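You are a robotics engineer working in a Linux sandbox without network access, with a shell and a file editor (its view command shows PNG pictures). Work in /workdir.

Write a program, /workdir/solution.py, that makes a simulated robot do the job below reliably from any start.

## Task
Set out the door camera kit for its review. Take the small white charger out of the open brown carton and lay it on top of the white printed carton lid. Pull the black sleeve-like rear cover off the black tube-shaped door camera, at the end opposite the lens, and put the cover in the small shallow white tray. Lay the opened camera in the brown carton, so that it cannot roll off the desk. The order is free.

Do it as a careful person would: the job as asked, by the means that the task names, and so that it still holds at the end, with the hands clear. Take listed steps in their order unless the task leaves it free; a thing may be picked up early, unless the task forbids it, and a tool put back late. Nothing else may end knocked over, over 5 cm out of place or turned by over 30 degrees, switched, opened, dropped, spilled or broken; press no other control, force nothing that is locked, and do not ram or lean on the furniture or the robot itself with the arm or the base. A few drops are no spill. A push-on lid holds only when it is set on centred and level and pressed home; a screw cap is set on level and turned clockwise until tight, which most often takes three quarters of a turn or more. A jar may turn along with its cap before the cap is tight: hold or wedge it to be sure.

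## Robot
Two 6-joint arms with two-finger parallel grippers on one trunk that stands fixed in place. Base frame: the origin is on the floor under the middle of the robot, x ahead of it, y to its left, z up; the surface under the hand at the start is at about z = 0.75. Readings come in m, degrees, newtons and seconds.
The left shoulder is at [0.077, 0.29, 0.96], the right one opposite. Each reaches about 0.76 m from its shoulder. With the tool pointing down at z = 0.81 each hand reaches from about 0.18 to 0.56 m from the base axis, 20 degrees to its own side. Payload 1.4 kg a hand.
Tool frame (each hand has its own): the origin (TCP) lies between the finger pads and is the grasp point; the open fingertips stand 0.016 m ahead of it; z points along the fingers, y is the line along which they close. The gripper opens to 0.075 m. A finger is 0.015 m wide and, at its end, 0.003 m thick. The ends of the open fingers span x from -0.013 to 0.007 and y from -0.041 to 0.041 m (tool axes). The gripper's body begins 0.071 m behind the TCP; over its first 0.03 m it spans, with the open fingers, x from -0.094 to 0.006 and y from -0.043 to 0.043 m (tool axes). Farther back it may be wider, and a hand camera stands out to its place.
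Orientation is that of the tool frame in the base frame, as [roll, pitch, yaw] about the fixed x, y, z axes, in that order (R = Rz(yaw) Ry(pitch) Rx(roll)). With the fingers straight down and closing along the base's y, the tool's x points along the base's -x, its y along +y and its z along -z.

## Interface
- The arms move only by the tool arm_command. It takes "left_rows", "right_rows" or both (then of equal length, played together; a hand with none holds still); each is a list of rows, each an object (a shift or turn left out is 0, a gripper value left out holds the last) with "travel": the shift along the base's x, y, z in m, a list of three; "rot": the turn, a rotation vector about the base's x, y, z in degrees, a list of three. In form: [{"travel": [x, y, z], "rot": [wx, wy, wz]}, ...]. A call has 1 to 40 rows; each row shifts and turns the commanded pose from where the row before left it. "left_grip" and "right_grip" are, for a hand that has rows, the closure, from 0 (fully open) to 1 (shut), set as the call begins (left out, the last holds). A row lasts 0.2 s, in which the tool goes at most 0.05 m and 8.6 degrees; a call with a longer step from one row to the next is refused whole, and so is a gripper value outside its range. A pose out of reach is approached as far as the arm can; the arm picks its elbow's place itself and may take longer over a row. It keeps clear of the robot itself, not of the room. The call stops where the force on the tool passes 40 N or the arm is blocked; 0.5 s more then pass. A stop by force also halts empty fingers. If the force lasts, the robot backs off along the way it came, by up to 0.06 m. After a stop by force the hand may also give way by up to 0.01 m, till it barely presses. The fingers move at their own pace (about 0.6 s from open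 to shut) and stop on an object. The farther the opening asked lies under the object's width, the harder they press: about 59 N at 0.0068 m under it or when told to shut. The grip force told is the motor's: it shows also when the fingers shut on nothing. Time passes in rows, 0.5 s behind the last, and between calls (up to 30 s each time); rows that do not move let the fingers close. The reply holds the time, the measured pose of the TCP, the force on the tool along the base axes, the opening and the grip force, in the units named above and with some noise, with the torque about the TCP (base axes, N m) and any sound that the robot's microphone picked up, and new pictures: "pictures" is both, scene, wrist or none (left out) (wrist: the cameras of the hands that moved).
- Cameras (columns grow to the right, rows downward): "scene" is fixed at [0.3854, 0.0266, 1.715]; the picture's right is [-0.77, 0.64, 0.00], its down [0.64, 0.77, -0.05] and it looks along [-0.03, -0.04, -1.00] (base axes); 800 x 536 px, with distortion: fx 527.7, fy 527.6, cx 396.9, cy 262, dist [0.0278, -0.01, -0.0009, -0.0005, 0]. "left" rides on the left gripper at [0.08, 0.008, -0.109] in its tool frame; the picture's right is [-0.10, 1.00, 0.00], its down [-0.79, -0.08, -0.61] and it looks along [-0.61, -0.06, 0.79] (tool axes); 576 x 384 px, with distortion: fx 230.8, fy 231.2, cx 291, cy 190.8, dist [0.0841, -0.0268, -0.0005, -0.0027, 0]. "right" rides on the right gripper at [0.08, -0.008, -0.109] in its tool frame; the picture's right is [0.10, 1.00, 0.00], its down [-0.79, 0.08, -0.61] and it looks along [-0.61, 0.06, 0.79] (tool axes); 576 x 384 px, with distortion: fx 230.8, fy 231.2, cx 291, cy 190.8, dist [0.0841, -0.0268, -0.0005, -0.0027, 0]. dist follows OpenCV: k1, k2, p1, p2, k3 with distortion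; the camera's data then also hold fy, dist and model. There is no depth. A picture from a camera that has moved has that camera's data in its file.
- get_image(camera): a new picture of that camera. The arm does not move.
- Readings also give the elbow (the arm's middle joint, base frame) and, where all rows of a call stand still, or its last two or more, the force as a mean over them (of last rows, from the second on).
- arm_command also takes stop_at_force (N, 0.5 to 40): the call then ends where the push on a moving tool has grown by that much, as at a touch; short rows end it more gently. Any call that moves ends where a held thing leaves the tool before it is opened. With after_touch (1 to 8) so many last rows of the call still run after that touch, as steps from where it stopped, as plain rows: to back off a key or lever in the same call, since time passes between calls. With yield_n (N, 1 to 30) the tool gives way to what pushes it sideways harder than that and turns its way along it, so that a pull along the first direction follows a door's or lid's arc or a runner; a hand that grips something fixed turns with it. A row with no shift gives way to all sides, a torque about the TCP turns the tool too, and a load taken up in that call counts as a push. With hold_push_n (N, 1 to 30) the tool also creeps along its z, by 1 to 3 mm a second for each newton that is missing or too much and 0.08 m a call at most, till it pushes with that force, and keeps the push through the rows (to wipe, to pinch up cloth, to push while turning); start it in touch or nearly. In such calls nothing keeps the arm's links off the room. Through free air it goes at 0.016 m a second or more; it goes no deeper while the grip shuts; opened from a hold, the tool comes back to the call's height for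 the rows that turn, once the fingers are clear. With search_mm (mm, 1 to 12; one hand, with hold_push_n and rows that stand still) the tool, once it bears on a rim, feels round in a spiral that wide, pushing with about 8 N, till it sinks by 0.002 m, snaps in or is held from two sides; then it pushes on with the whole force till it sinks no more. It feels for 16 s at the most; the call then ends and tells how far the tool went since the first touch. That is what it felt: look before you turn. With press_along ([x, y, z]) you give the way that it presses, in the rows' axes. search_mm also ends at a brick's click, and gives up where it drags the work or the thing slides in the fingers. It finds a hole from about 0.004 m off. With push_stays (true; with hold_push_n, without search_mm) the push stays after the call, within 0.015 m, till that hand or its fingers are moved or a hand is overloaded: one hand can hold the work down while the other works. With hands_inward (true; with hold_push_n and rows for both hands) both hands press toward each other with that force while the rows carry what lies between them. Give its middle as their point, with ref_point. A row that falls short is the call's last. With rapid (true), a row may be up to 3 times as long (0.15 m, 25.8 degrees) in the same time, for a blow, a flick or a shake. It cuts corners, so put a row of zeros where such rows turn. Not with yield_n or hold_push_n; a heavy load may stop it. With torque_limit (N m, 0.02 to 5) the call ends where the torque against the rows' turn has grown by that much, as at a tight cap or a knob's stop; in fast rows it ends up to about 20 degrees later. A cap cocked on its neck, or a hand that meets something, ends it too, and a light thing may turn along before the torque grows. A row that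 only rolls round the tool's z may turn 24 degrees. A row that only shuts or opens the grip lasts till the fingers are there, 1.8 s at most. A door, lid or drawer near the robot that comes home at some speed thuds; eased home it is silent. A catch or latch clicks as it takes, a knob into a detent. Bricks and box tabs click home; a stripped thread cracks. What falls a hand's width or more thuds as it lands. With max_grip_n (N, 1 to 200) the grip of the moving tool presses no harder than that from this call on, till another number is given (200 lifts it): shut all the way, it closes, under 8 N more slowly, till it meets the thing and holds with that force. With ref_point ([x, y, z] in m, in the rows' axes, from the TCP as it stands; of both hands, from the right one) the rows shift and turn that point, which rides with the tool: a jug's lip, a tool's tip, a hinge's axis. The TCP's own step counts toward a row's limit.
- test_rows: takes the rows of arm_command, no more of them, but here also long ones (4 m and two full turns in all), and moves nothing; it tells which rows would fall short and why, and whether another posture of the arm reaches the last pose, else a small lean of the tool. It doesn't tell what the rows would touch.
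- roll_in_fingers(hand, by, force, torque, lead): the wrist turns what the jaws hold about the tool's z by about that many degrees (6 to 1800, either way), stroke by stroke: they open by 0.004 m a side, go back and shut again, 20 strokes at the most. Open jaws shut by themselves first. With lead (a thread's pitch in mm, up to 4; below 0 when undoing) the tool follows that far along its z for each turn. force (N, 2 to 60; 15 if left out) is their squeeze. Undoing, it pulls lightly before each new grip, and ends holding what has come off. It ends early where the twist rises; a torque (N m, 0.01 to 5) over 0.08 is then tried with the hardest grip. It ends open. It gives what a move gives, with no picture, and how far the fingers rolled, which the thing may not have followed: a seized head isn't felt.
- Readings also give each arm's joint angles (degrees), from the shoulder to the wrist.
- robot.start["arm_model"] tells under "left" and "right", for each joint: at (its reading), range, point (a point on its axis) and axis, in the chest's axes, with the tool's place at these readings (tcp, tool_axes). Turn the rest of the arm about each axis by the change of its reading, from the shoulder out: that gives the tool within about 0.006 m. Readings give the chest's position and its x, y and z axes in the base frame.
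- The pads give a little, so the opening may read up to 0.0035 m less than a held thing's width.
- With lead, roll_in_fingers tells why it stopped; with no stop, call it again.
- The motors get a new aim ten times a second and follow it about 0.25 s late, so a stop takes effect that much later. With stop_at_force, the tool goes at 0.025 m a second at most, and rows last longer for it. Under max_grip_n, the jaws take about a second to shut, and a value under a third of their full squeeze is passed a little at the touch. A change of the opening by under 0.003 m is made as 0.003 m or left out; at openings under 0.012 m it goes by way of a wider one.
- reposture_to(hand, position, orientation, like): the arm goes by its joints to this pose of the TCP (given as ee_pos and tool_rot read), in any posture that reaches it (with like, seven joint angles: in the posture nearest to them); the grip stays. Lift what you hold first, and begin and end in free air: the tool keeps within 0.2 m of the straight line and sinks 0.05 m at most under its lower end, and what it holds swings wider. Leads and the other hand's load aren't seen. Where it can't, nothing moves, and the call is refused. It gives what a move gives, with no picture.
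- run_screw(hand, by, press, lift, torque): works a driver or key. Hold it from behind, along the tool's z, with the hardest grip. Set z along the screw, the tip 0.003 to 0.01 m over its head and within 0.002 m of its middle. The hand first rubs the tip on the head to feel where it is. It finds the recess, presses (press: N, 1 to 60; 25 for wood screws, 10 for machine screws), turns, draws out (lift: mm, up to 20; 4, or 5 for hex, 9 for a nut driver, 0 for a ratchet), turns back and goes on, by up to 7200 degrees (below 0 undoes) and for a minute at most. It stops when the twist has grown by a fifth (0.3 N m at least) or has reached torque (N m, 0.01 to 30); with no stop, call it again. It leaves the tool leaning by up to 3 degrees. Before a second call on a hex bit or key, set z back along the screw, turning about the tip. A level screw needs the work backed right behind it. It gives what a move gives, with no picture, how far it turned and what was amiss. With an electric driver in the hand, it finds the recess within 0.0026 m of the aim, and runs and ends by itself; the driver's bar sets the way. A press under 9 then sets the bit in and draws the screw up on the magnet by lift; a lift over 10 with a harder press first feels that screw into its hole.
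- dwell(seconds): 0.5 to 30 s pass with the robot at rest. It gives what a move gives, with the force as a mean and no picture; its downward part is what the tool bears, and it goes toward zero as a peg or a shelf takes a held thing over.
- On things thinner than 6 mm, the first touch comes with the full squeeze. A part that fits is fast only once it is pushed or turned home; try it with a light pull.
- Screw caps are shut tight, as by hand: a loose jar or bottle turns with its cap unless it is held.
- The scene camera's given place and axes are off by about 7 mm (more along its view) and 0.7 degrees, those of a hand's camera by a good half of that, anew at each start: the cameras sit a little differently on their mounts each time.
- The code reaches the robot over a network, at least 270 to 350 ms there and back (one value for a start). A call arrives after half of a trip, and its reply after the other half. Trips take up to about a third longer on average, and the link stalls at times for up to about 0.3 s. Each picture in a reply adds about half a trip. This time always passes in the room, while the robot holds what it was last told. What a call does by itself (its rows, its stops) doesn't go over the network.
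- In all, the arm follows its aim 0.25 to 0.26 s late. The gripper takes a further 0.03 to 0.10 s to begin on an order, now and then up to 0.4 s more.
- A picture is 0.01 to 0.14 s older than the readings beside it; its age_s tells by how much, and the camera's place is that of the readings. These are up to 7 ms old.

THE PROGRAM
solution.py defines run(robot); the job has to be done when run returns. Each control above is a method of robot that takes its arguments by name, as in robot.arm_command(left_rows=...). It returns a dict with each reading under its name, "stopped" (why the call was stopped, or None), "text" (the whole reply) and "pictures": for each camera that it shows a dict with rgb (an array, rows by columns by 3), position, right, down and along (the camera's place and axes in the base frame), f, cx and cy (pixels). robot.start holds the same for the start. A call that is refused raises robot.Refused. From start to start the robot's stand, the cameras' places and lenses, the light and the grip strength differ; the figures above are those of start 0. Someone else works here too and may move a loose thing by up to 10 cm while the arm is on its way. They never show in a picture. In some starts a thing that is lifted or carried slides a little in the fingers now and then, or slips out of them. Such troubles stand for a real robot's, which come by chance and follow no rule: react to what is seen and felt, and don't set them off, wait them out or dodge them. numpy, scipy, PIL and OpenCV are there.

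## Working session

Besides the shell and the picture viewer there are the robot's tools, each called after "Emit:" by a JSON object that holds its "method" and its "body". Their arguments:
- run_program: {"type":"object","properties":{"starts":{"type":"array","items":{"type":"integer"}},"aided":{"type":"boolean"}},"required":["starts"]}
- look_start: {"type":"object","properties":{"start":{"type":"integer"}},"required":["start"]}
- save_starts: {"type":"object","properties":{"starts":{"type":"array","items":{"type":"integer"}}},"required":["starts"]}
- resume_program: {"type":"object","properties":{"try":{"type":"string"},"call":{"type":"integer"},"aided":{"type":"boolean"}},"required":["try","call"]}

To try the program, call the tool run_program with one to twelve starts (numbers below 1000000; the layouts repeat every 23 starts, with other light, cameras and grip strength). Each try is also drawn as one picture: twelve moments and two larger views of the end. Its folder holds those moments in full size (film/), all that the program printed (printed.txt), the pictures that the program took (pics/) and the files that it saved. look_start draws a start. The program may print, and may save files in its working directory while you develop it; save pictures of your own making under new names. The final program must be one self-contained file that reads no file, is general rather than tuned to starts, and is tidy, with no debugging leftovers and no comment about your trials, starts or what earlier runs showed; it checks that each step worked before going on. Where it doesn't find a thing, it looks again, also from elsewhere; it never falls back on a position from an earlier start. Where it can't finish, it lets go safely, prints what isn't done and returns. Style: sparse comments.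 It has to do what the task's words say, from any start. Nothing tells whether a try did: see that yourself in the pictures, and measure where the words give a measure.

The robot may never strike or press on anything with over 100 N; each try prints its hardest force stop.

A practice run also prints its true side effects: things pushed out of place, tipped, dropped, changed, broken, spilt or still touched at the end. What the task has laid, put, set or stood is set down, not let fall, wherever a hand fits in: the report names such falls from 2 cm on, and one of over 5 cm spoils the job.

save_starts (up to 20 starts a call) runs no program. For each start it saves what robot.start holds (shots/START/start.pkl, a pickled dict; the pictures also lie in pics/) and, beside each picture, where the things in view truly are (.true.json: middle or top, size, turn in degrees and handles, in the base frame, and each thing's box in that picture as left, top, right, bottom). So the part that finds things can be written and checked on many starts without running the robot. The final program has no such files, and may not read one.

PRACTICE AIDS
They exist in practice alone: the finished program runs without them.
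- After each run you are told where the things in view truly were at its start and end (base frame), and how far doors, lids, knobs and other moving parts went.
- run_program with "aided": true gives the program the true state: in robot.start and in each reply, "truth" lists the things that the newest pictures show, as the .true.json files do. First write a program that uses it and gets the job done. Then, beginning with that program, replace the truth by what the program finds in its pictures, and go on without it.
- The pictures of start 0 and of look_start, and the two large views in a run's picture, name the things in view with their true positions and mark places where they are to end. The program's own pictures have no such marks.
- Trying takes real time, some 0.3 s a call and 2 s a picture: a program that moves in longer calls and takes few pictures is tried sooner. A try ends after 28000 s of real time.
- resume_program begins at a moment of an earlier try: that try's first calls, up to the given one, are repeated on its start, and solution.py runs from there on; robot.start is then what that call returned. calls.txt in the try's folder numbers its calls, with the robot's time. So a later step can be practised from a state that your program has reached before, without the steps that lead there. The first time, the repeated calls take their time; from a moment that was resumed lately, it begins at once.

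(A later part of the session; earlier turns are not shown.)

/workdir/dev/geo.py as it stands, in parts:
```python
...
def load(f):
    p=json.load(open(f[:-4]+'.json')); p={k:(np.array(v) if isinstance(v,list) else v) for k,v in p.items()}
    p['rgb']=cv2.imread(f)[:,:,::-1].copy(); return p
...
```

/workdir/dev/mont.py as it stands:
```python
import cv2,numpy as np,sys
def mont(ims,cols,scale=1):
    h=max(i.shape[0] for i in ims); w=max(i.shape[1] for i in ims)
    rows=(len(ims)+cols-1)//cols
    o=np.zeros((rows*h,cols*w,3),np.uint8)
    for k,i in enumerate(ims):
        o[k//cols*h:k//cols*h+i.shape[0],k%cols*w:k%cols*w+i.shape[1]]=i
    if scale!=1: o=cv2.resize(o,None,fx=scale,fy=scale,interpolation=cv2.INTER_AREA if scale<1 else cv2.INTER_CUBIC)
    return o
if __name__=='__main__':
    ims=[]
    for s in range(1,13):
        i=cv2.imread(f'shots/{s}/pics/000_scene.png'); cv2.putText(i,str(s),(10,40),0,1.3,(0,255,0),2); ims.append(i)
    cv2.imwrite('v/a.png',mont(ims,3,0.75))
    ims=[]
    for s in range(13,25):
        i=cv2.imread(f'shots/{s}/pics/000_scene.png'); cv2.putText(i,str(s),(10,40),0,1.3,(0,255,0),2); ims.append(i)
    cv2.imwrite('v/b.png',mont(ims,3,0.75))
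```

```bash
cd /workdir; cat > dev/trace.py <<'E'
import sys,pickle,numpy as np
log=pickle.load(open(f'{sys.argv[1]}/log.pkl','rb'))
a,b=int(sys.argv[2]),int(sys.argv[3]); names=sys.argv[4].split(',')
for k,l in list(enumerate(log))[a:b]:
    r=l['r']; T={t['name']:t for t in r.get('truth',[])}
    s=f"{k} {l['tag'] or l['call']} t={r.get('clock')} L{r.get('left_ee_pos')} {r.get('left_opening')} R{r.get('right_ee_pos')} {r.get('right_opening')} "
    s+=' '.join(f"{n[:6]}{T[n]['centre']}{T[n]['yaw']:.0f}/{T[n]['tilt']}" for n in names if n in T)
    print(s.replace(', ',','),r.get('stopped') or '',r.get('heard',''))
E
python3 dev/trace.py runs/006_start7 2 15 "usb charger,camera carton"; python3 dev/trace.py runs/006_start3 44 60 "door camera,rear cover"; python3 dev/trace.py runs/006_start19 38 64 "door camera,rear cover"
cat > dev/show2.py <<'E'
import sys,pickle,cv2,numpy as np,re
from mont import mont
cols=int(sys.argv[1]); ims=[]
for a in sys.argv[2:]:
    run,pat=a.split(':'); log=pickle.load(open(f'runs/{run}/log.pkl','rb'))
    for k,l in enumerate(log[1:],1):
        for c,p in l['r'].get('pictures',{}).items():
            if not re.search(pat,f"{k} {l['tag']} {c}"): continue
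            i=(255*(p['rgb'][:,:,::-1]/255.)**.65).astype(np.uint8); i=cv2.resize(i,(576,384),interpolation=cv2.INTER_AREA)
            cv2.putText(i,f"{run[4:]} {k} {l['tag']} {c}",(5,372),0,0.7,(0,255,0),2); ims.append(i)
cv2.imwrite('v/a.png',mont(ims,cols,min(1,1800/576/cols)))
E
python3 dev/show2.py 4 '006_start7:charger|trouble left' '006_start3:cover far|at cover r|pulled r' '006_start19:show|cover far|at cover|trouble'
```

```text
2 survey t=None LNone None RNone None usb ch[0.575,0.217,0.779]-135/31 camera[0.586,0.206,0.775]-135/0  
3 arm_command t=7.6 L[0.5472,0.23,0.8862] 0.066 R[0.2367,-0.4989,0.9797] 0.075 usb ch[0.575,0.217,0.779]-135/31 camera[0.586,0.206,0.775]-135/0  
4 arm_command t=9.0 L[0.5686,0.2264,0.8531] 0.066 R[0.2368,-0.4989,0.9798] 0.075 usb ch[0.575,0.217,0.779]-135/31 camera[0.586,0.206,0.775]-135/0  
5 hover charger t=None LNone None RNone None usb ch[0.575,0.217,0.779]-135/31 camera[0.586,0.206,0.775]-135/0  
6 arm_command t=11.0 L[0.5704,0.2259,0.8216] 0.066 R[0.2368,-0.499,0.9799] 0.075 usb ch[0.575,0.217,0.779]-135/31 camera[0.586,0.206,0.775]-135/0  
7 arm_command t=12.3 L[0.5651,0.2252,0.7985] 0.066 R[0.2369,-0.4991,0.9799] 0.075 usb ch[0.579,0.212,0.762]-136/90 camera[0.583,0.207,0.775]-136/0  
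8 arm_command t=13.3 L[0.5669,0.2238,0.7986] 0.066 R[0.2369,-0.4991,0.9799] 0.075 usb ch[0.579,0.212,0.762]-136/90 camera[0.583,0.207,0.775]-136/0  
9 arm_command t=14.4 L[0.5708,0.2228,0.7979] 0.066 R[0.2369,-0.4991,0.98] 0.075 usb ch[0.579,0.212,0.762]-136/90 camera[0.583,0.207,0.775]-136/0  
10 arm_command t=15.5 L[0.5691,0.2229,0.7967] 0.066 R[0.2369,-0.499,0.9801] 0.075 usb ch[0.579,0.212,0.762]-136/90 camera[0.583,0.207,0.775]-136/0  
11 at charger t=None LNone None RNone None usb ch[0.579,0.212,0.762]-136/90 camera[0.583,0.207,0.775]-136/0  
12 arm_command t=17.9 L[0.57,0.2227,0.797] 0.0 R[0.2369,-0.4991,0.9802] 0.075 usb ch[0.579,0.212,0.762]-136/90 camera[0.583,0.207,0.775]-136/0  
13 trouble t=None LNone None RNone None usb ch[0.579,0.212,0.762]-136/90 camera[0.583,0.207,0.775]-136/0  
14 trouble t=None LNone None RNone None usb ch[0.579,0.212,0.762]-136/90 camera[0.583,0.207,0.775]-136/0  
44 arm_command t=67.1 L[0.4516,-0.0405,0.8478] 0.0332 R[0.2353,-0.4987,0.9819] 0.075 door c[0.455,-0.033,0.835]-9/97 rear c[0.45,-0.057,0.832]-9/97  
45 arm_command t=71.3 L[0.4518,-0.0405,0.8481] 0.0332 R[0.3601,-0.2819,0.8988] 0.0639 door c[0.455,-0.033,0.836]-9/97 rear c[0.45,-0.057,0.833]-9/97  
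46 show t=None LNone None RNone None door c[0.455,-0.033,0.836]-9/97 rear c[0.45,-0.057,0.833]-9/97  
47 arm_command t=73.8 L[0.452,-0.0405,0.8482] 0.0332 R[0.4267,-0.1349,0.8645] 0.0639 door c[0.455,-0.033,0.836]-9/97 rear c[0.45,-0.057,0.833]-9/97  
48 cover 40 t=None LNone None RNone None door c[0.455,-0.033,0.836]-9/97 rear c[0.45,-0.057,0.833]-9/97  
49 arm_command t=75.9 L[0.452,-0.0405,0.8482] 0.0332 R[0.43,-0.133,0.8476] 0.0639 door c[0.455,-0.033,0.836]-9/97 rear c[0.45,-0.057,0.833]-9/97  
50 cover far t=None LNone None RNone None door c[0.455,-0.033,0.836]-9/97 rear c[0.45,-0.057,0.833]-9/97  
51 arm_command t=78.1 L[0.4521,-0.0405,0.8483] 0.0332 R[0.4394,-0.085,0.8339] 0.0639 door c[0.456,-0.033,0.836]-9/97 rear c[0.45,-0.057,0.833]-9/97  
52 arm_command t=79.3 L[0.4521,-0.0401,0.8484] 0.0332 R[0.4467,-0.0749,0.8318] 0.0639 door c[0.456,-0.033,0.836]-9/97 rear c[0.45,-0.057,0.833]-9/97  
53 arm_command t=80.6 L[0.4526,-0.0361,0.8473] 0.0332 R[0.449,-0.0669,0.8283] 0.0639 door c[0.458,-0.026,0.835]-8/97 rear c[0.453,-0.05,0.832]-8/97  
54 arm_command t=81.6 L[0.4526,-0.0352,0.8475] 0.0332 R[0.4486,-0.066,0.828] 0.0639 door c[0.458,-0.026,0.835]-8/97 rear c[0.453,-0.049,0.832]-8/97  
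55 arm_command t=82.6 L[0.4524,-0.0347,0.8474] 0.0332 R[0.4488,-0.0649,0.8287] 0.0639 door c[0.458,-0.025,0.835]-8/97 rear c[0.453,-0.049,0.832]-8/97  
56 at cover t=None LNone None RNone None door c[0.458,-0.025,0.835]-8/97 rear c[0.453,-0.049,0.832]-8/97  
57 at cover t=None LNone None RNone None door c[0.458,-0.025,0.835]-8/97 rear c[0.453,-0.049,0.832]-8/97  
58 arm_command t=85.5 L[0.457,-0.0324,0.8486] 0.0332 R[0.4468,-0.06,0.8292] 0.0 door c[0.462,-0.022,0.836]-7/97 rear c[0.458,-0.046,0.833]-7/97  
59 arm_command t=89.5 L[0.4549,-0.0348,0.8488] 0.0332 R[0.4316,-0.1256,0.8398] 0.0 door c[0.46,-0.025,0.836]-8/97 rear c[0.455,-0.049,0.833]-8/97  
38 arm_command t=59.3 L[0.4916,0.0768,0.773] 0.0563 R[0.2411,-0.4975,0.9797] 0.075 door c[0.503,0.088,0.767]131/87 rear c[0.521,0.105,0.769]131/87  
39 at camera t=None LNone None RNone None door c[0.503,0.088,0.767]131/87 rear c[0.521,0.105,0.769]131/87  
40 arm_command t=61.5 L[0.4924,0.0766,0.7732] 0.033 R[0.2411,-0.4975,0.9797] 0.075 door c[0.502,0.089,0.767]132/87 rear c[0.519,0.106,0.768]132/87  
41 gripped camera t=None LNone None RNone None door c[0.502,0.089,0.767]132/87 rear c[0.519,0.106,0.768]132/87  
42 arm_command t=64.1 L[0.4879,0.0806,0.8388] 0.033 R[0.2412,-0.4976,0.9797] 0.075 door c[0.496,0.092,0.832]132/88 rear c[0.514,0.109,0.833]132/88  
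43 lifted camera t=None LNone None RNone None door c[0.496,0.092,0.832]132/88 rear c[0.514,0.109,0.833]132/88  
44 arm_command t=69.7 L[0.4531,-0.0386,0.8512] 0.033 R[0.2412,-0.4977,0.9798] 0.075 door c[0.453,-0.041,0.84]-14/90 rear c[0.448,-0.065,0.84]-14/90  
45 arm_command t=74.0 L[0.4532,-0.0385,0.851] 0.033 R[0.3579,-0.2816,0.9002] 0.064 door c[0.453,-0.041,0.84]-14/90 rear c[0.448,-0.065,0.84]-14/90  
46 show t=None LNone None RNone None door c[0.453,-0.041,0.84]-14/90 rear c[0.448,-0.065,0.84]-14/90  
47 arm_command t=76.6 L[0.4531,-0.0386,0.8509] 0.033 R[0.427,-0.1302,0.8698] 0.064 door c[0.453,-0.041,0.84]-14/90 rear c[0.448,-0.065,0.84]-14/90  
48 cover 40 t=None LNone None RNone None door c[0.453,-0.041,0.84]-14/90 rear c[0.448,-0.065,0.84]-14/90  
49 arm_command t=78.8 L[0.4531,-0.0386,0.8508] 0.033 R[0.4332,-0.1297,0.8514] 0.064 door c[0.453,-0.041,0.84]-14/90 rear c[0.447,-0.065,0.84]-14/90  
50 cover far t=None LNone None RNone None door c[0.453,-0.041,0.84]-14/90 rear c[0.447,-0.065,0.84]-14/90  
51 arm_command t=80.8 L[0.4531,-0.0386,0.8508] 0.033 R[0.4377,-0.0933,0.8418] 0.064 door c[0.453,-0.041,0.84]-14/90 rear c[0.447,-0.065,0.84]-14/90  
52 arm_command t=82.1 L[0.4531,-0.0386,0.8508] 0.033 R[0.4433,-0.0824,0.8396] 0.064 door c[0.453,-0.041,0.84]-14/90 rear c[0.447,-0.065,0.84]-14/90  
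53 arm_command t=83.3 L[0.4537,-0.0379,0.8509] 0.033 R[0.4472,-0.0724,0.8383] 0.064 door c[0.454,-0.04,0.84]-14/90 rear c[0.449,-0.064,0.839]-14/90  
54 arm_command t=84.4 L[0.4542,-0.037,0.8509] 0.033 R[0.4471,-0.0715,0.8385] 0.064 door c[0.455,-0.039,0.839]-13/90 rear c[0.449,-0.063,0.839]-13/90  
55 arm_command t=85.5 L[0.454,-0.0366,0.8507] 0.033 R[0.447,-0.0713,0.8383] 0.064 door c[0.455,-0.038,0.839]-13/90 rear c[0.449,-0.062,0.839]-13/90  
56 at cover t=None LNone None RNone None door c[0.455,-0.038,0.839]-13/90 rear c[0.449,-0.062,0.839]-13/90  
57 at cover t=None LNone None RNone None door c[0.455,-0.038,0.839]-13/90 rear c[0.449,-0.062,0.839]-13/90  
58 arm_command t=88.2 L[0.4527,-0.0284,0.8479] 0.0221 R[0.4471,-0.0707,0.838] 0.029 door c[0.453,-0.034,0.834]-9/95 rear c[0.447,-0.058,0.831]-9/95  
59 trouble t=None LNone None RNone None door c[0.453,-0.034,0.834]-9/95 rear c[0.447,-0.058,0.831]-9/95  
60 trouble t=None LNone None RNone None door c[0.453,-0.034,0.834]-9/95 rear c[0.447,-0.058,0.831]-9/95  
61 arm_command t=90.5 L[0.4512,-0.0226,0.8571] 0.0218 R[0.4465,-0.0652,0.8441] 0.0288 door c[0.451,-0.028,0.841]-6/97 rear c[0.446,-0.052,0.838]-6/97  
62 arm_command t=92.0 L[0.4451,-0.0315,0.8662] 0.0218 R[0.4387,-0.0742,0.8584] 0.0286 door c[0.444,-0.038,0.852]-10/94 rear c[0.438,-0.062,0.85]-10/94  
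63 arm_command t=93.9 L[0.4236,0.0194,0.8825] 0.0221 R[0.4251,-0.1042,0.8909] 0.0 door c[0.426,0.011,0.869]10/99 rear c[0.427,-0.014,0.865]10/99 stopped in row 3 (right hand): the held thing left the tool; the commanded pose is now the measured one 
```

View /workdir/v/a.png

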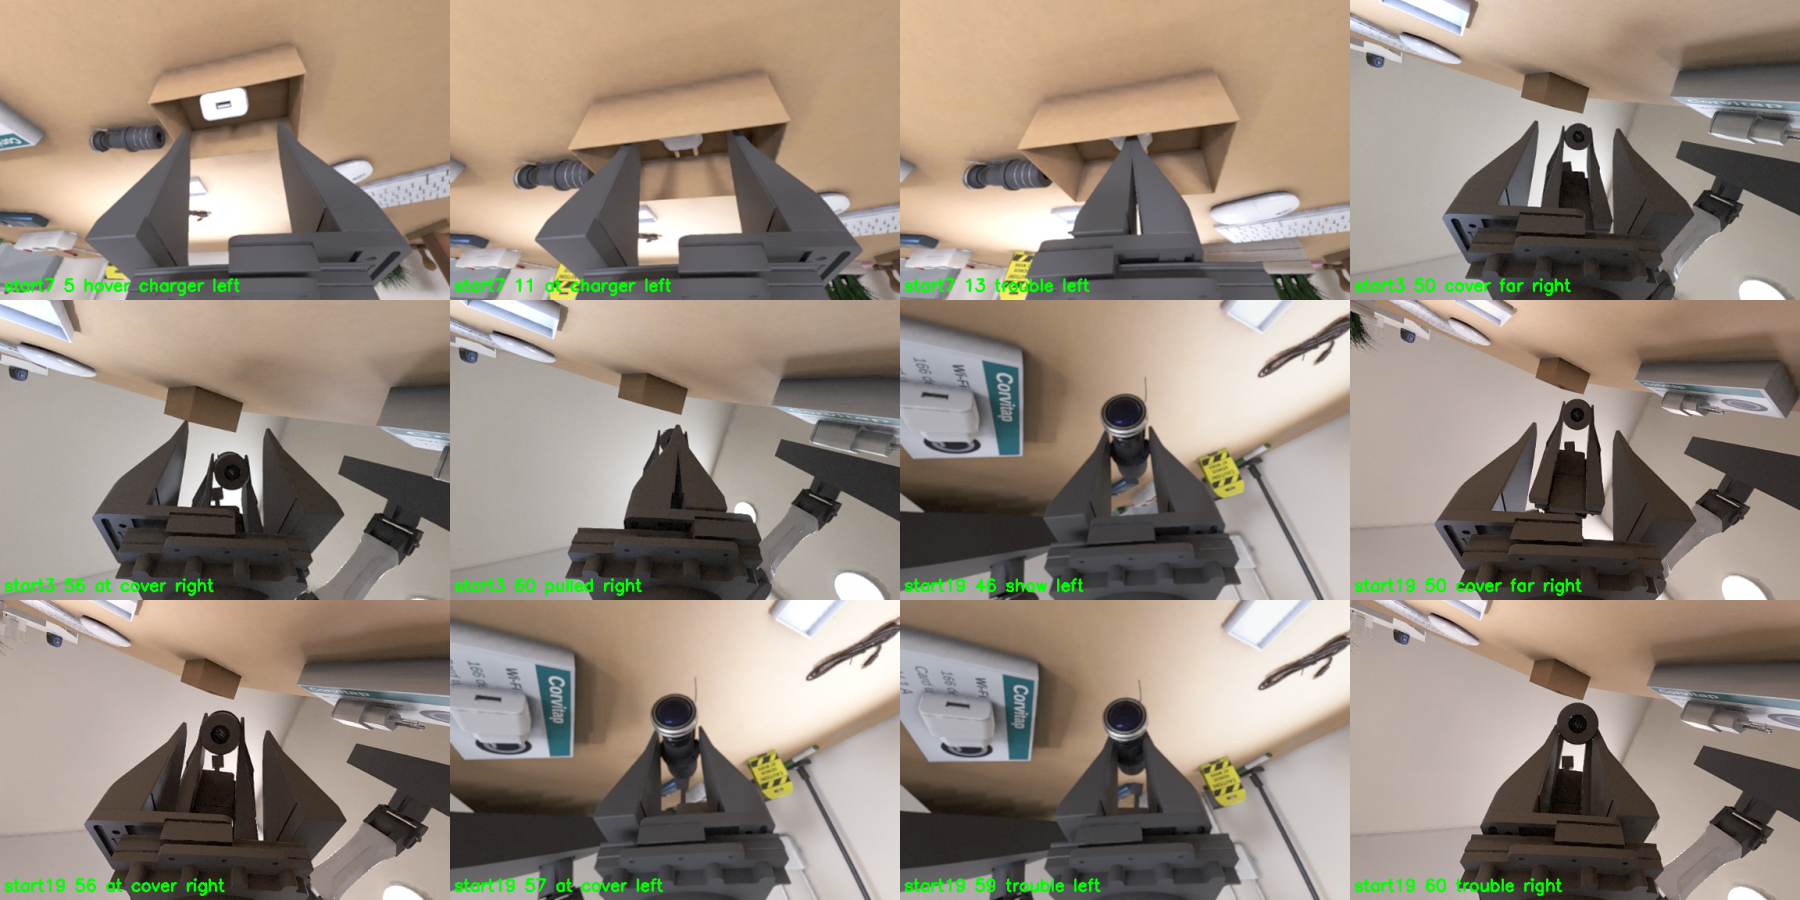

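```bash
cd /workdir && ls -la . src dev runs && cat src/a_head.py && cat src/c_motion.py
```

```text
.:
total 56
drwxr-xr-x  9 agent agent  4096 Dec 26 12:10 .
drwxr-xr-x 22 root  root   4096 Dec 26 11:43 ..
drwxr-xr-x  2 agent agent  4096 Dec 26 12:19 dev
drwxr-xr-x  2 agent agent  4096 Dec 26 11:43 pics
drwxr-xr-x 15 agent agent  4096 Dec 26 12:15 runs
drwxr-xr-x 42 agent agent  4096 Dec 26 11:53 shots
-rw-r--r--  1 agent agent 18431 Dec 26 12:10 solution.py
drwxr-xr-x  2 agent agent  4096 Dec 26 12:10 src
drwxr-xr-x  3 agent agent  4096 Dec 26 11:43 start0
drwxr-xr-x  2 agent agent  4096 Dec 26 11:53 v

dev:
total 72
drwxr-xr-x 2 agent agent 4096 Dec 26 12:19 .
drwxr-xr-x 9 agent agent 4096 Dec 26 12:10 ..
-rw-r--r-- 1 agent agent 5573 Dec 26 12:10 aided1.py
-rw-r--r-- 1 agent agent  553 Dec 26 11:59 crop.py
-rw-r--r-- 1 agent agent 1704 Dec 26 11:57 e1.py
-rw-r--r-- 1 agent agent 2555 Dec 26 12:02 e2.py
-rw-r--r-- 1 agent agent 1195 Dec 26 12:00 geo.py
-rw-r--r-- 1 agent agent  749 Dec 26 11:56 kin0.py
-rw-r--r-- 1 agent agent 2743 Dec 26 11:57 lib0.py
-rw-r--r-- 1 agent agent  390 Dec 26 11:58 m.py
-rw-r--r-- 1 agent agent  856 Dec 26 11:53 mont.py
-rw-r--r-- 1 agent agent  630 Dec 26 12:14 show.py
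-rw-r--r-- 1 agent agent  628 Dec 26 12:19 show2.py
-rw-r--r-- 1 agent agent  361 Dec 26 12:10 t.py
-rw-r--r-- 1 agent agent  922 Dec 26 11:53 tab.py
-rw-r--r-- 1 agent agent  574 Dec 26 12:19 trace.py
-rw-r--r-- 1 agent agent  528 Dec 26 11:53 zoom.py

runs:
total 60
drwxr-xr-x 15 agent agent 4096 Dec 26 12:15 .
drwxr-xr-x  9 agent agent 4096 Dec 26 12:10 ..
drwxr-xr-x  4 agent agent 4096 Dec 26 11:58 003_start0
drwxr-xr-x  4 agent agent 4096 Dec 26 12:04 004_start0
drwxr-xr-x  4 agent agent 4096 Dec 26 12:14 005_start1
drwxr-xr-x  4 agent agent 4096 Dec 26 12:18 006_start10
drwxr-xr-x  4 agent agent 4096 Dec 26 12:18 006_start12
drwxr-xr-x  4 agent agent 4096 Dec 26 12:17 006_start19
drwxr-xr-x  4 agent agent 4096 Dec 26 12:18 006_start2
drwxr-xr-x  4 agent agent 4096 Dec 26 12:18 006_start24
drwxr-xr-x  4 agent agent 4096 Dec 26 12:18 006_start3
drwxr-xr-x  4 agent agent 4096 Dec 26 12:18 006_start4
drwxr-xr-x  4 agent agent 4096 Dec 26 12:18 006_start5
drwxr-xr-x  4 agent agent 4096 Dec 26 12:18 006_start6
drwxr-xr-x  4 agent agent 4096 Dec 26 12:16 006_start7

src:
total 28
drwxr-xr-x 2 agent agent 4096 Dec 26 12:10 .
drwxr-xr-x 9 agent agent 4096 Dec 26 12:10 ..
-rw-r--r-- 1 agent agent 4352 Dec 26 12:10 a_head.py
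-rw-r--r-- 1 agent agent 8506 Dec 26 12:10 c_motion.py
"""Sets out the door camera kit: charger on the lid, rear cover in the tray, camera in the carton."""
import itertools
import math

import cv2
import numpy as np
from scipy.spatial.transform import Rotation

DESK = 0.75
UP = np.array([0.0, 0.0, 1.0])
HANDS = ("left", "right")
SIDE = {"left": 1, "right": -1}
OTHER = {"left": "right", "right": "left"}


class Retry(Exception):
    """A step did not work; the desk has to be looked over again."""


# ---------------------------------------------------------------- geometry

def turn(heading=0.0, roll=0.0, dip=0.0):
    """Frame whose x points along a heading and dips below level; roll is about the heading."""
    h, r, d = math.radians(heading), math.radians(roll), math.radians(dip)
    ch, sh, cr, sr, cd, sd = math.cos(h), math.sin(h), math.cos(r), math.sin(r), math.cos(d), math.sin(d)
    return (np.array([[ch, -sh * cr, sh * sr], [sh, ch * cr, -ch * sr], [0, sr, cr]])
            @ np.array([[cd, 0, sd], [0, 1, 0], [-sd, 0, cd]]))


def tool(heading, tilt=0.0, roll=0.0):
    """Fingers down, then tilted toward a heading and rolled about it; they close across it."""
    return turn(heading, roll, -tilt) * [-1, 1, -1]


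def spin(vector):
    return Rotation.from_rotvec(vector).as_matrix()


def angle_between(a, b):
    return Rotation.from_matrix(a @ b.T).as_rotvec(degrees=True)


def heading_of(v):
    return math.degrees(math.atan2(v[1], v[0]))


def wrap(angle):
    return (angle + 180) % 360 - 180


def norm(v):
    return float(np.linalg.norm(v))


class Pose:
    def __init__(self, p, R=np.eye(3)):
        self.p, self.R = np.array(p, float), R

    def __call__(self, points):
        return np.asarray(points) @ self.R.T + self.p

    def __mul__(self, other):
        return Pose(self(other.p), self.R @ other.R)

    def __add__(self, shift):
        return Pose(self.p + shift, self.R)

    @property
    def inv(self):
        return Pose(-self.p @ self.R, self.R.T)

    @property
    def heading(self):
        return heading_of(self.R[:, 0])


# ---------------------------------------------------------------- the kit

def block(x0, x1, width, z0, z1):
    return np.array(list(itertools.product((x0, x1), (-width / 2, width / 2), (z0, z1))))


def lathe(*profile):
    a = np.linspace(0, 2 * np.pi, 24, endpoint=False)
    return np.vstack([np.c_[np.full(24, x), r * np.cos(a), r * np.sin(a)] for x, r in profile])


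def rounded(x, width, thickness, radius):
    a = np.radians(np.add.outer([0, 90, 180, 270], [1, 30, 60, 89]).ravel())
    y = np.sign(np.cos(a)) * (width / 2 - radius) + radius * np.cos(a)
    z = np.sign(np.sin(a)) * (thickness / 2 - radius) + radius * np.sin(a)
    return np.c_[np.full(16, x), y, z]


# Boxes have their origin in the middle of the foot. The camera's x runs from the lens to the
# rear, the cover's from the open end to the shut one, the charger's from the socket to the pins.
BOXES = {"carton": (0.130, 0.085, 0.050), "lid": (0.136, 0.091, 0.022), "tray": (0.085, 0.060, 0.010)}
FRONT = [lathe((-0.049, 0.006), (-0.0455, 0.015), (-0.0415, 0.015)), lathe((-0.0415, 0.010), (-0.029, 0.010)),
         lathe((-0.029, 0.0115), (0.001, 0.0118)), lathe((0.001, 0.0175), (0.006, 0.0175))]
SHAPES = {
    **{name: [block(-x / 2, x / 2, y, 0, z)] for name, (x, y, z) in BOXES.items()},
    "camera": FRONT + [lathe((0.006, 0.0155), (0.042, 0.0155))],
    "opened camera": FRONT + [lathe((0.006, 0.012), (0.0295, 0.012))],
    "cover": [lathe((-0.018, 0.0155), (0.018, 0.0155))],
    "charger": [np.vstack([rounded(x, 0.038, 0.022, 0.005) for x in (-0.032, 0.004)]),
                np.vstack([rounded(x, 0.034, 0.014, 0.0065) for x in (0.004, 0.018)])],
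}
POINTS = {name: np.vstack(parts) for name, parts in SHAPES.items()}
POINTS["charger"] = np.vstack([POINTS["charger"], block(0.018, 0.032, 0.022, -0.002, 0.002)])
COVER_AT = 0.024
WAIST_AT = -0.017
GOALS = {"charger": "lid", "cover": "tray", "opened camera": "carton"}
FLOORS = {"lid": 0.022, "tray": 0.0015, "carton": 0.002}


def resting(name, xy, R, floor=DESK):
    """The pose in which a thing, turned by R, touches a level floor."""
    return Pose([xy[0], xy[1], floor - (POINTS[name] @ R[2]).min()], R)


def within(point, name, pose, margin=0.0):
    x, y, _ = pose.inv(point)
    return abs(x) < BOXES[name][0] / 2 - margin and abs(y) < BOXES[name][1] / 2 - margin


# ---------------------------------------------------------------- reach and clearance

JOINT_RANGE = np.array([[-148, 173], [-88, 118], [20, 175], [-88, 88], [2, 178], [-118, 118]])
FULL_OPENING = 0.075


def shoulder(hand):
    return np.array([0.06, 0.3 * SIDE[hand], 0.96])


def bearing(hand, point):
    return heading_of(point - shoulder(hand))


def reach_margin(hand, pose):
    """Degrees left to the nearest joint limit in this pose of the tool; below 0 if out of reach."""
    upper, fore = 0.264, 0.2522
    wrist = pose([-0.044, 0, -0.1663]) - shoulder(hand)
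    azimuth = heading_of(wrist)
    m = turn(-azimuth) @ pose.R
    pitch = math.atan2(-m[2, 2], m[0, 2])
    out = math.hypot(wrist[0], wrist[1]) - 0.02 - 0.074 * math.cos(pitch)
    high = wrist[2] + 0.074 * math.sin(pitch)
    c = (out * out + high * high - upper ** 2 - fore ** 2) / (2 * upper * fore)
    if abs(c) >= 1:
        return -20 - 100 * (abs(c) - 1)
    bend = math.acos(c)
    lift = math.atan2(out, high) - math.atan2(fore * math.sin(bend), upper + fore * math.cos(bend))
    q = np.degrees([0, lift, bend, pitch - lift - bend, math.asin(np.clip(m[1, 2], -1, 1)),
                    math.atan2(m[1, 0], m[1, 1])]) + [-SIDE[hand] * azimuth, 0, 13.8, 76.2, 90, 0]
    return min((q - JOINT_RANGE[:, 0]).min(), (JOINT_RANGE[:, 1] - q).min())


def hand_points(opening):
    """Points on the fingers, the gripper's body and the hand camera, in the tool frame."""
    points = []
    for z in np.arange(0.016, -0.06, -0.008):
        back = np.interp(z, [-0.06, -0.035, 0.016], [-0.09, -0.044, -0.002])
        thick = np.interp(z, [-0.06, 0.016], [0.021, 0.003])
        for x in np.linspace(back, 0.006, 2 + int((0.006 - back) / 0.012)):
            points += [(x, s * (opening / 2 + t), z) for s in (-1, 1) for t in (0, thick)]
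    points += itertools.product((-0.094, -0.044, 0.006), (-0.043, 0, 0.043), (-0.071, -0.1))
    points += itertools.product((0.07, 0.105), (-0.025, 0, 0.025), (-0.095, -0.135))
    return np.array(points)


def obstacles(world, without=()):
    """Upright slabs (pose, half length, half width, top) for the known things."""
    slabs = []
    for name, pose in world.items():
        if name in without:
            continue
        if name in ("carton", "tray"):
            x, y, z = BOXES[name]
            walls = [([s * x / 2, 0, 0], 0.001, y / 2) for s in (-1, 1)] + [([0, s * y / 2, 0], x / 2, 0.001) for s in (-1, 1)]
            slabs += [(Pose(pose(at), turn(pose.heading)), hx, hy, pose.p[2] + z) for at, hx, hy in walls]
        else:
            frame = Pose(pose.p, turn(pose.heading))
            points = frame.inv(pose(POINTS[name]))
            low, high = points.min(0), points.max(0)
            slabs.append((Pose(frame((low + high) / 2), frame.R), *(high - low)[:2] / 2, pose.p[2] + high[2]))
    return slabs


def clearance(points, slabs):
    least = 1.0
    for frame, hx, hy, top in slabs:
        local = (points - frame.p) @ frame.R
        gaps = np.c_[np.abs(local[:, :2]) - [hx, hy], points[:, 2] - top]
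        least = min(least, (np.linalg.norm(np.maximum(gaps, 0), axis=1) + np.minimum(gaps.max(1), 0)).min())
    return least


# ---------------------------------------------------------------- the arms

class Arms:
    def __init__(self, robot):
        self.robot = robot
        self.reading = robot.start
        self.aim = {hand: self.pose(hand) for hand in HANDS}
        self.held = {}

    def pose(self, hand):
        R = Rotation.from_euler("xyz", self.reading[hand + "_tool_rot"], degrees=True).as_matrix()
        return Pose(self.reading[hand + "_ee_pos"], R)

    def opening(self, hand):
        return self.reading[hand + "_opening"]

    def picture(self, camera):
        return self.robot.get_image(camera=camera)["pictures"][camera]

    def play(self, paths, **options):
        """Runs lists of poses, one row each, and checks that nothing was met or lost."""
        count = max(map(len, paths.values()))
        for first in range(0, count, 40):
            rows = {}
            for hand, path in paths.items():
                rows[hand + "_rows"] = []
                for k in range(first, min(count, first + 40)):
                    pose, before = path[min(k, len(path) - 1)], self.aim[hand]
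                    rows[hand + "_rows"].append({"travel": (pose.p - before.p).tolist(),
                                                 "rot": angle_between(pose.R, before.R).tolist()})
                    self.aim[hand] = pose
            try:
                self.reading = self.robot.arm_command(**rows, **options)
                stopped = self.reading["stopped"]
            except self.robot.Refused as refusal:
                stopped = str(refusal)
            lost = [hand for hand, load in self.held.items() if self.opening(hand) < load.width - 0.009]
            if stopped:
                self.aim.update({hand: self.pose(hand) for hand in paths})
            if lost:
                raise Retry(" and ".join(f"the {self.held.pop(hand).name} slipped out" for hand in lost))
            if stopped:
                raise Retry(f"the arm was stopped: {stopped}")

    def line(self, hand, goal, step=0.015):
        start = self.aim[hand]
        twist = angle_between(goal.R, start.R)
        count = max(1, math.ceil(norm(goal.p - start.p) / step), math.ceil(norm(twist) / 6))
        return [Pose(start.p + t * (goal.p - start.p), spin(np.radians(t * twist)) @ start.R)
                for t in np.arange(1, count + 1) / count]

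    def arc(self, hand, goal, step=0.03):
        """A path that turns the tool the way round that the wrist allows."""
        def angles(pose):
            h, roll, dip = Rotation.from_matrix(pose.R * [-1, 1, -1]).as_euler("ZXY", degrees=True)
            return np.array([bearing(hand, pose.p) + wrap(h - bearing(hand, pose.p)), -dip, roll])

        start = self.aim[hand]
        a, b = angles(start), angles(goal)
        count = max(1, math.ceil(norm(goal.p - start.p) / step), math.ceil(np.abs(b - a).sum() / 8))
        return [Pose(start.p + t * (goal.p - start.p), tool(*(a + t * (b - a))))
                for t in np.arange(1, count + 1) / count]

    def resync(self, hand):
        if norm(self.aim[hand].p - self.pose(hand).p) > 0.03:
            self.aim[hand] = self.pose(hand)

    def travel(self, hand, goal, **options):
        self.resync(hand)
        self.play({hand: self.arc(hand, goal)}, **options)

    def shift(self, hand, by, step=0.015):
        self.play({hand: self.line(hand, self.aim[hand] + by, step)})

    def settle(self, hand, goal, tolerance=0.002, tries=3):
        """Corrects the aim until the soft joints have brought the tool to the goal."""
        for _ in range(tries):
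            now, aim = self.pose(hand), self.aim[hand]
            if norm(goal.p - now.p) < tolerance and norm(angle_between(goal.R, now.R)) < 2:
                break
            self.play({hand: self.line(hand, Pose(aim.p + goal.p - now.p, goal.R @ now.R.T @ aim.R), 0.008)})
        return norm(goal.p - self.pose(hand).p)

    def approach(self, hand, goal, back=UP, tries=3):
        """Comes in along a straight line, shedding the joints' lag before the last stretch."""
        self.play({hand: self.line(hand, goal + 0.022 * back)})
        self.settle(hand, goal + 0.012 * back, tries=1)
        return self.settle(hand, goal, tries=tries)

    def jaws(self, hand, opening):
        closure = float(np.clip(1 - opening / FULL_OPENING, 0, 1))
        self.play({hand: [self.aim[hand]] * 3}, **{hand + "_grip": closure})
        return self.opening(hand)

    def rise(self, hand, height):
        """Lifts straight up as far as the arm reaches, then draws in while lifting."""
        self.resync(hand)
        pose, path = self.aim[hand], []
        while pose.p[2] < height - 0.002:
            pose = pose + min(0.015, height - pose.p[2]) * UP
            for _ in range(4):
                if reach_margin(hand, pose) < 3:
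                    pose = pose + -0.004 * turn(bearing(hand, pose.p))[:, 0]
            path.append(pose)
        if path:
            self.play({hand: path})

    def park(self):
        for hand in HANDS:
            self.rise(hand, 0.88)
        goals = {hand: Pose([0.24, 0.50 * SIDE[hand], 0.98], tool(45 * SIDE[hand], 10)) for hand in HANDS}
        paths = {hand: self.arc(hand, goals[hand], 0.04) for hand in HANDS if norm(self.pose(hand).p - goals[hand].p) > 0.03}
        if paths:
            self.play(paths)
```

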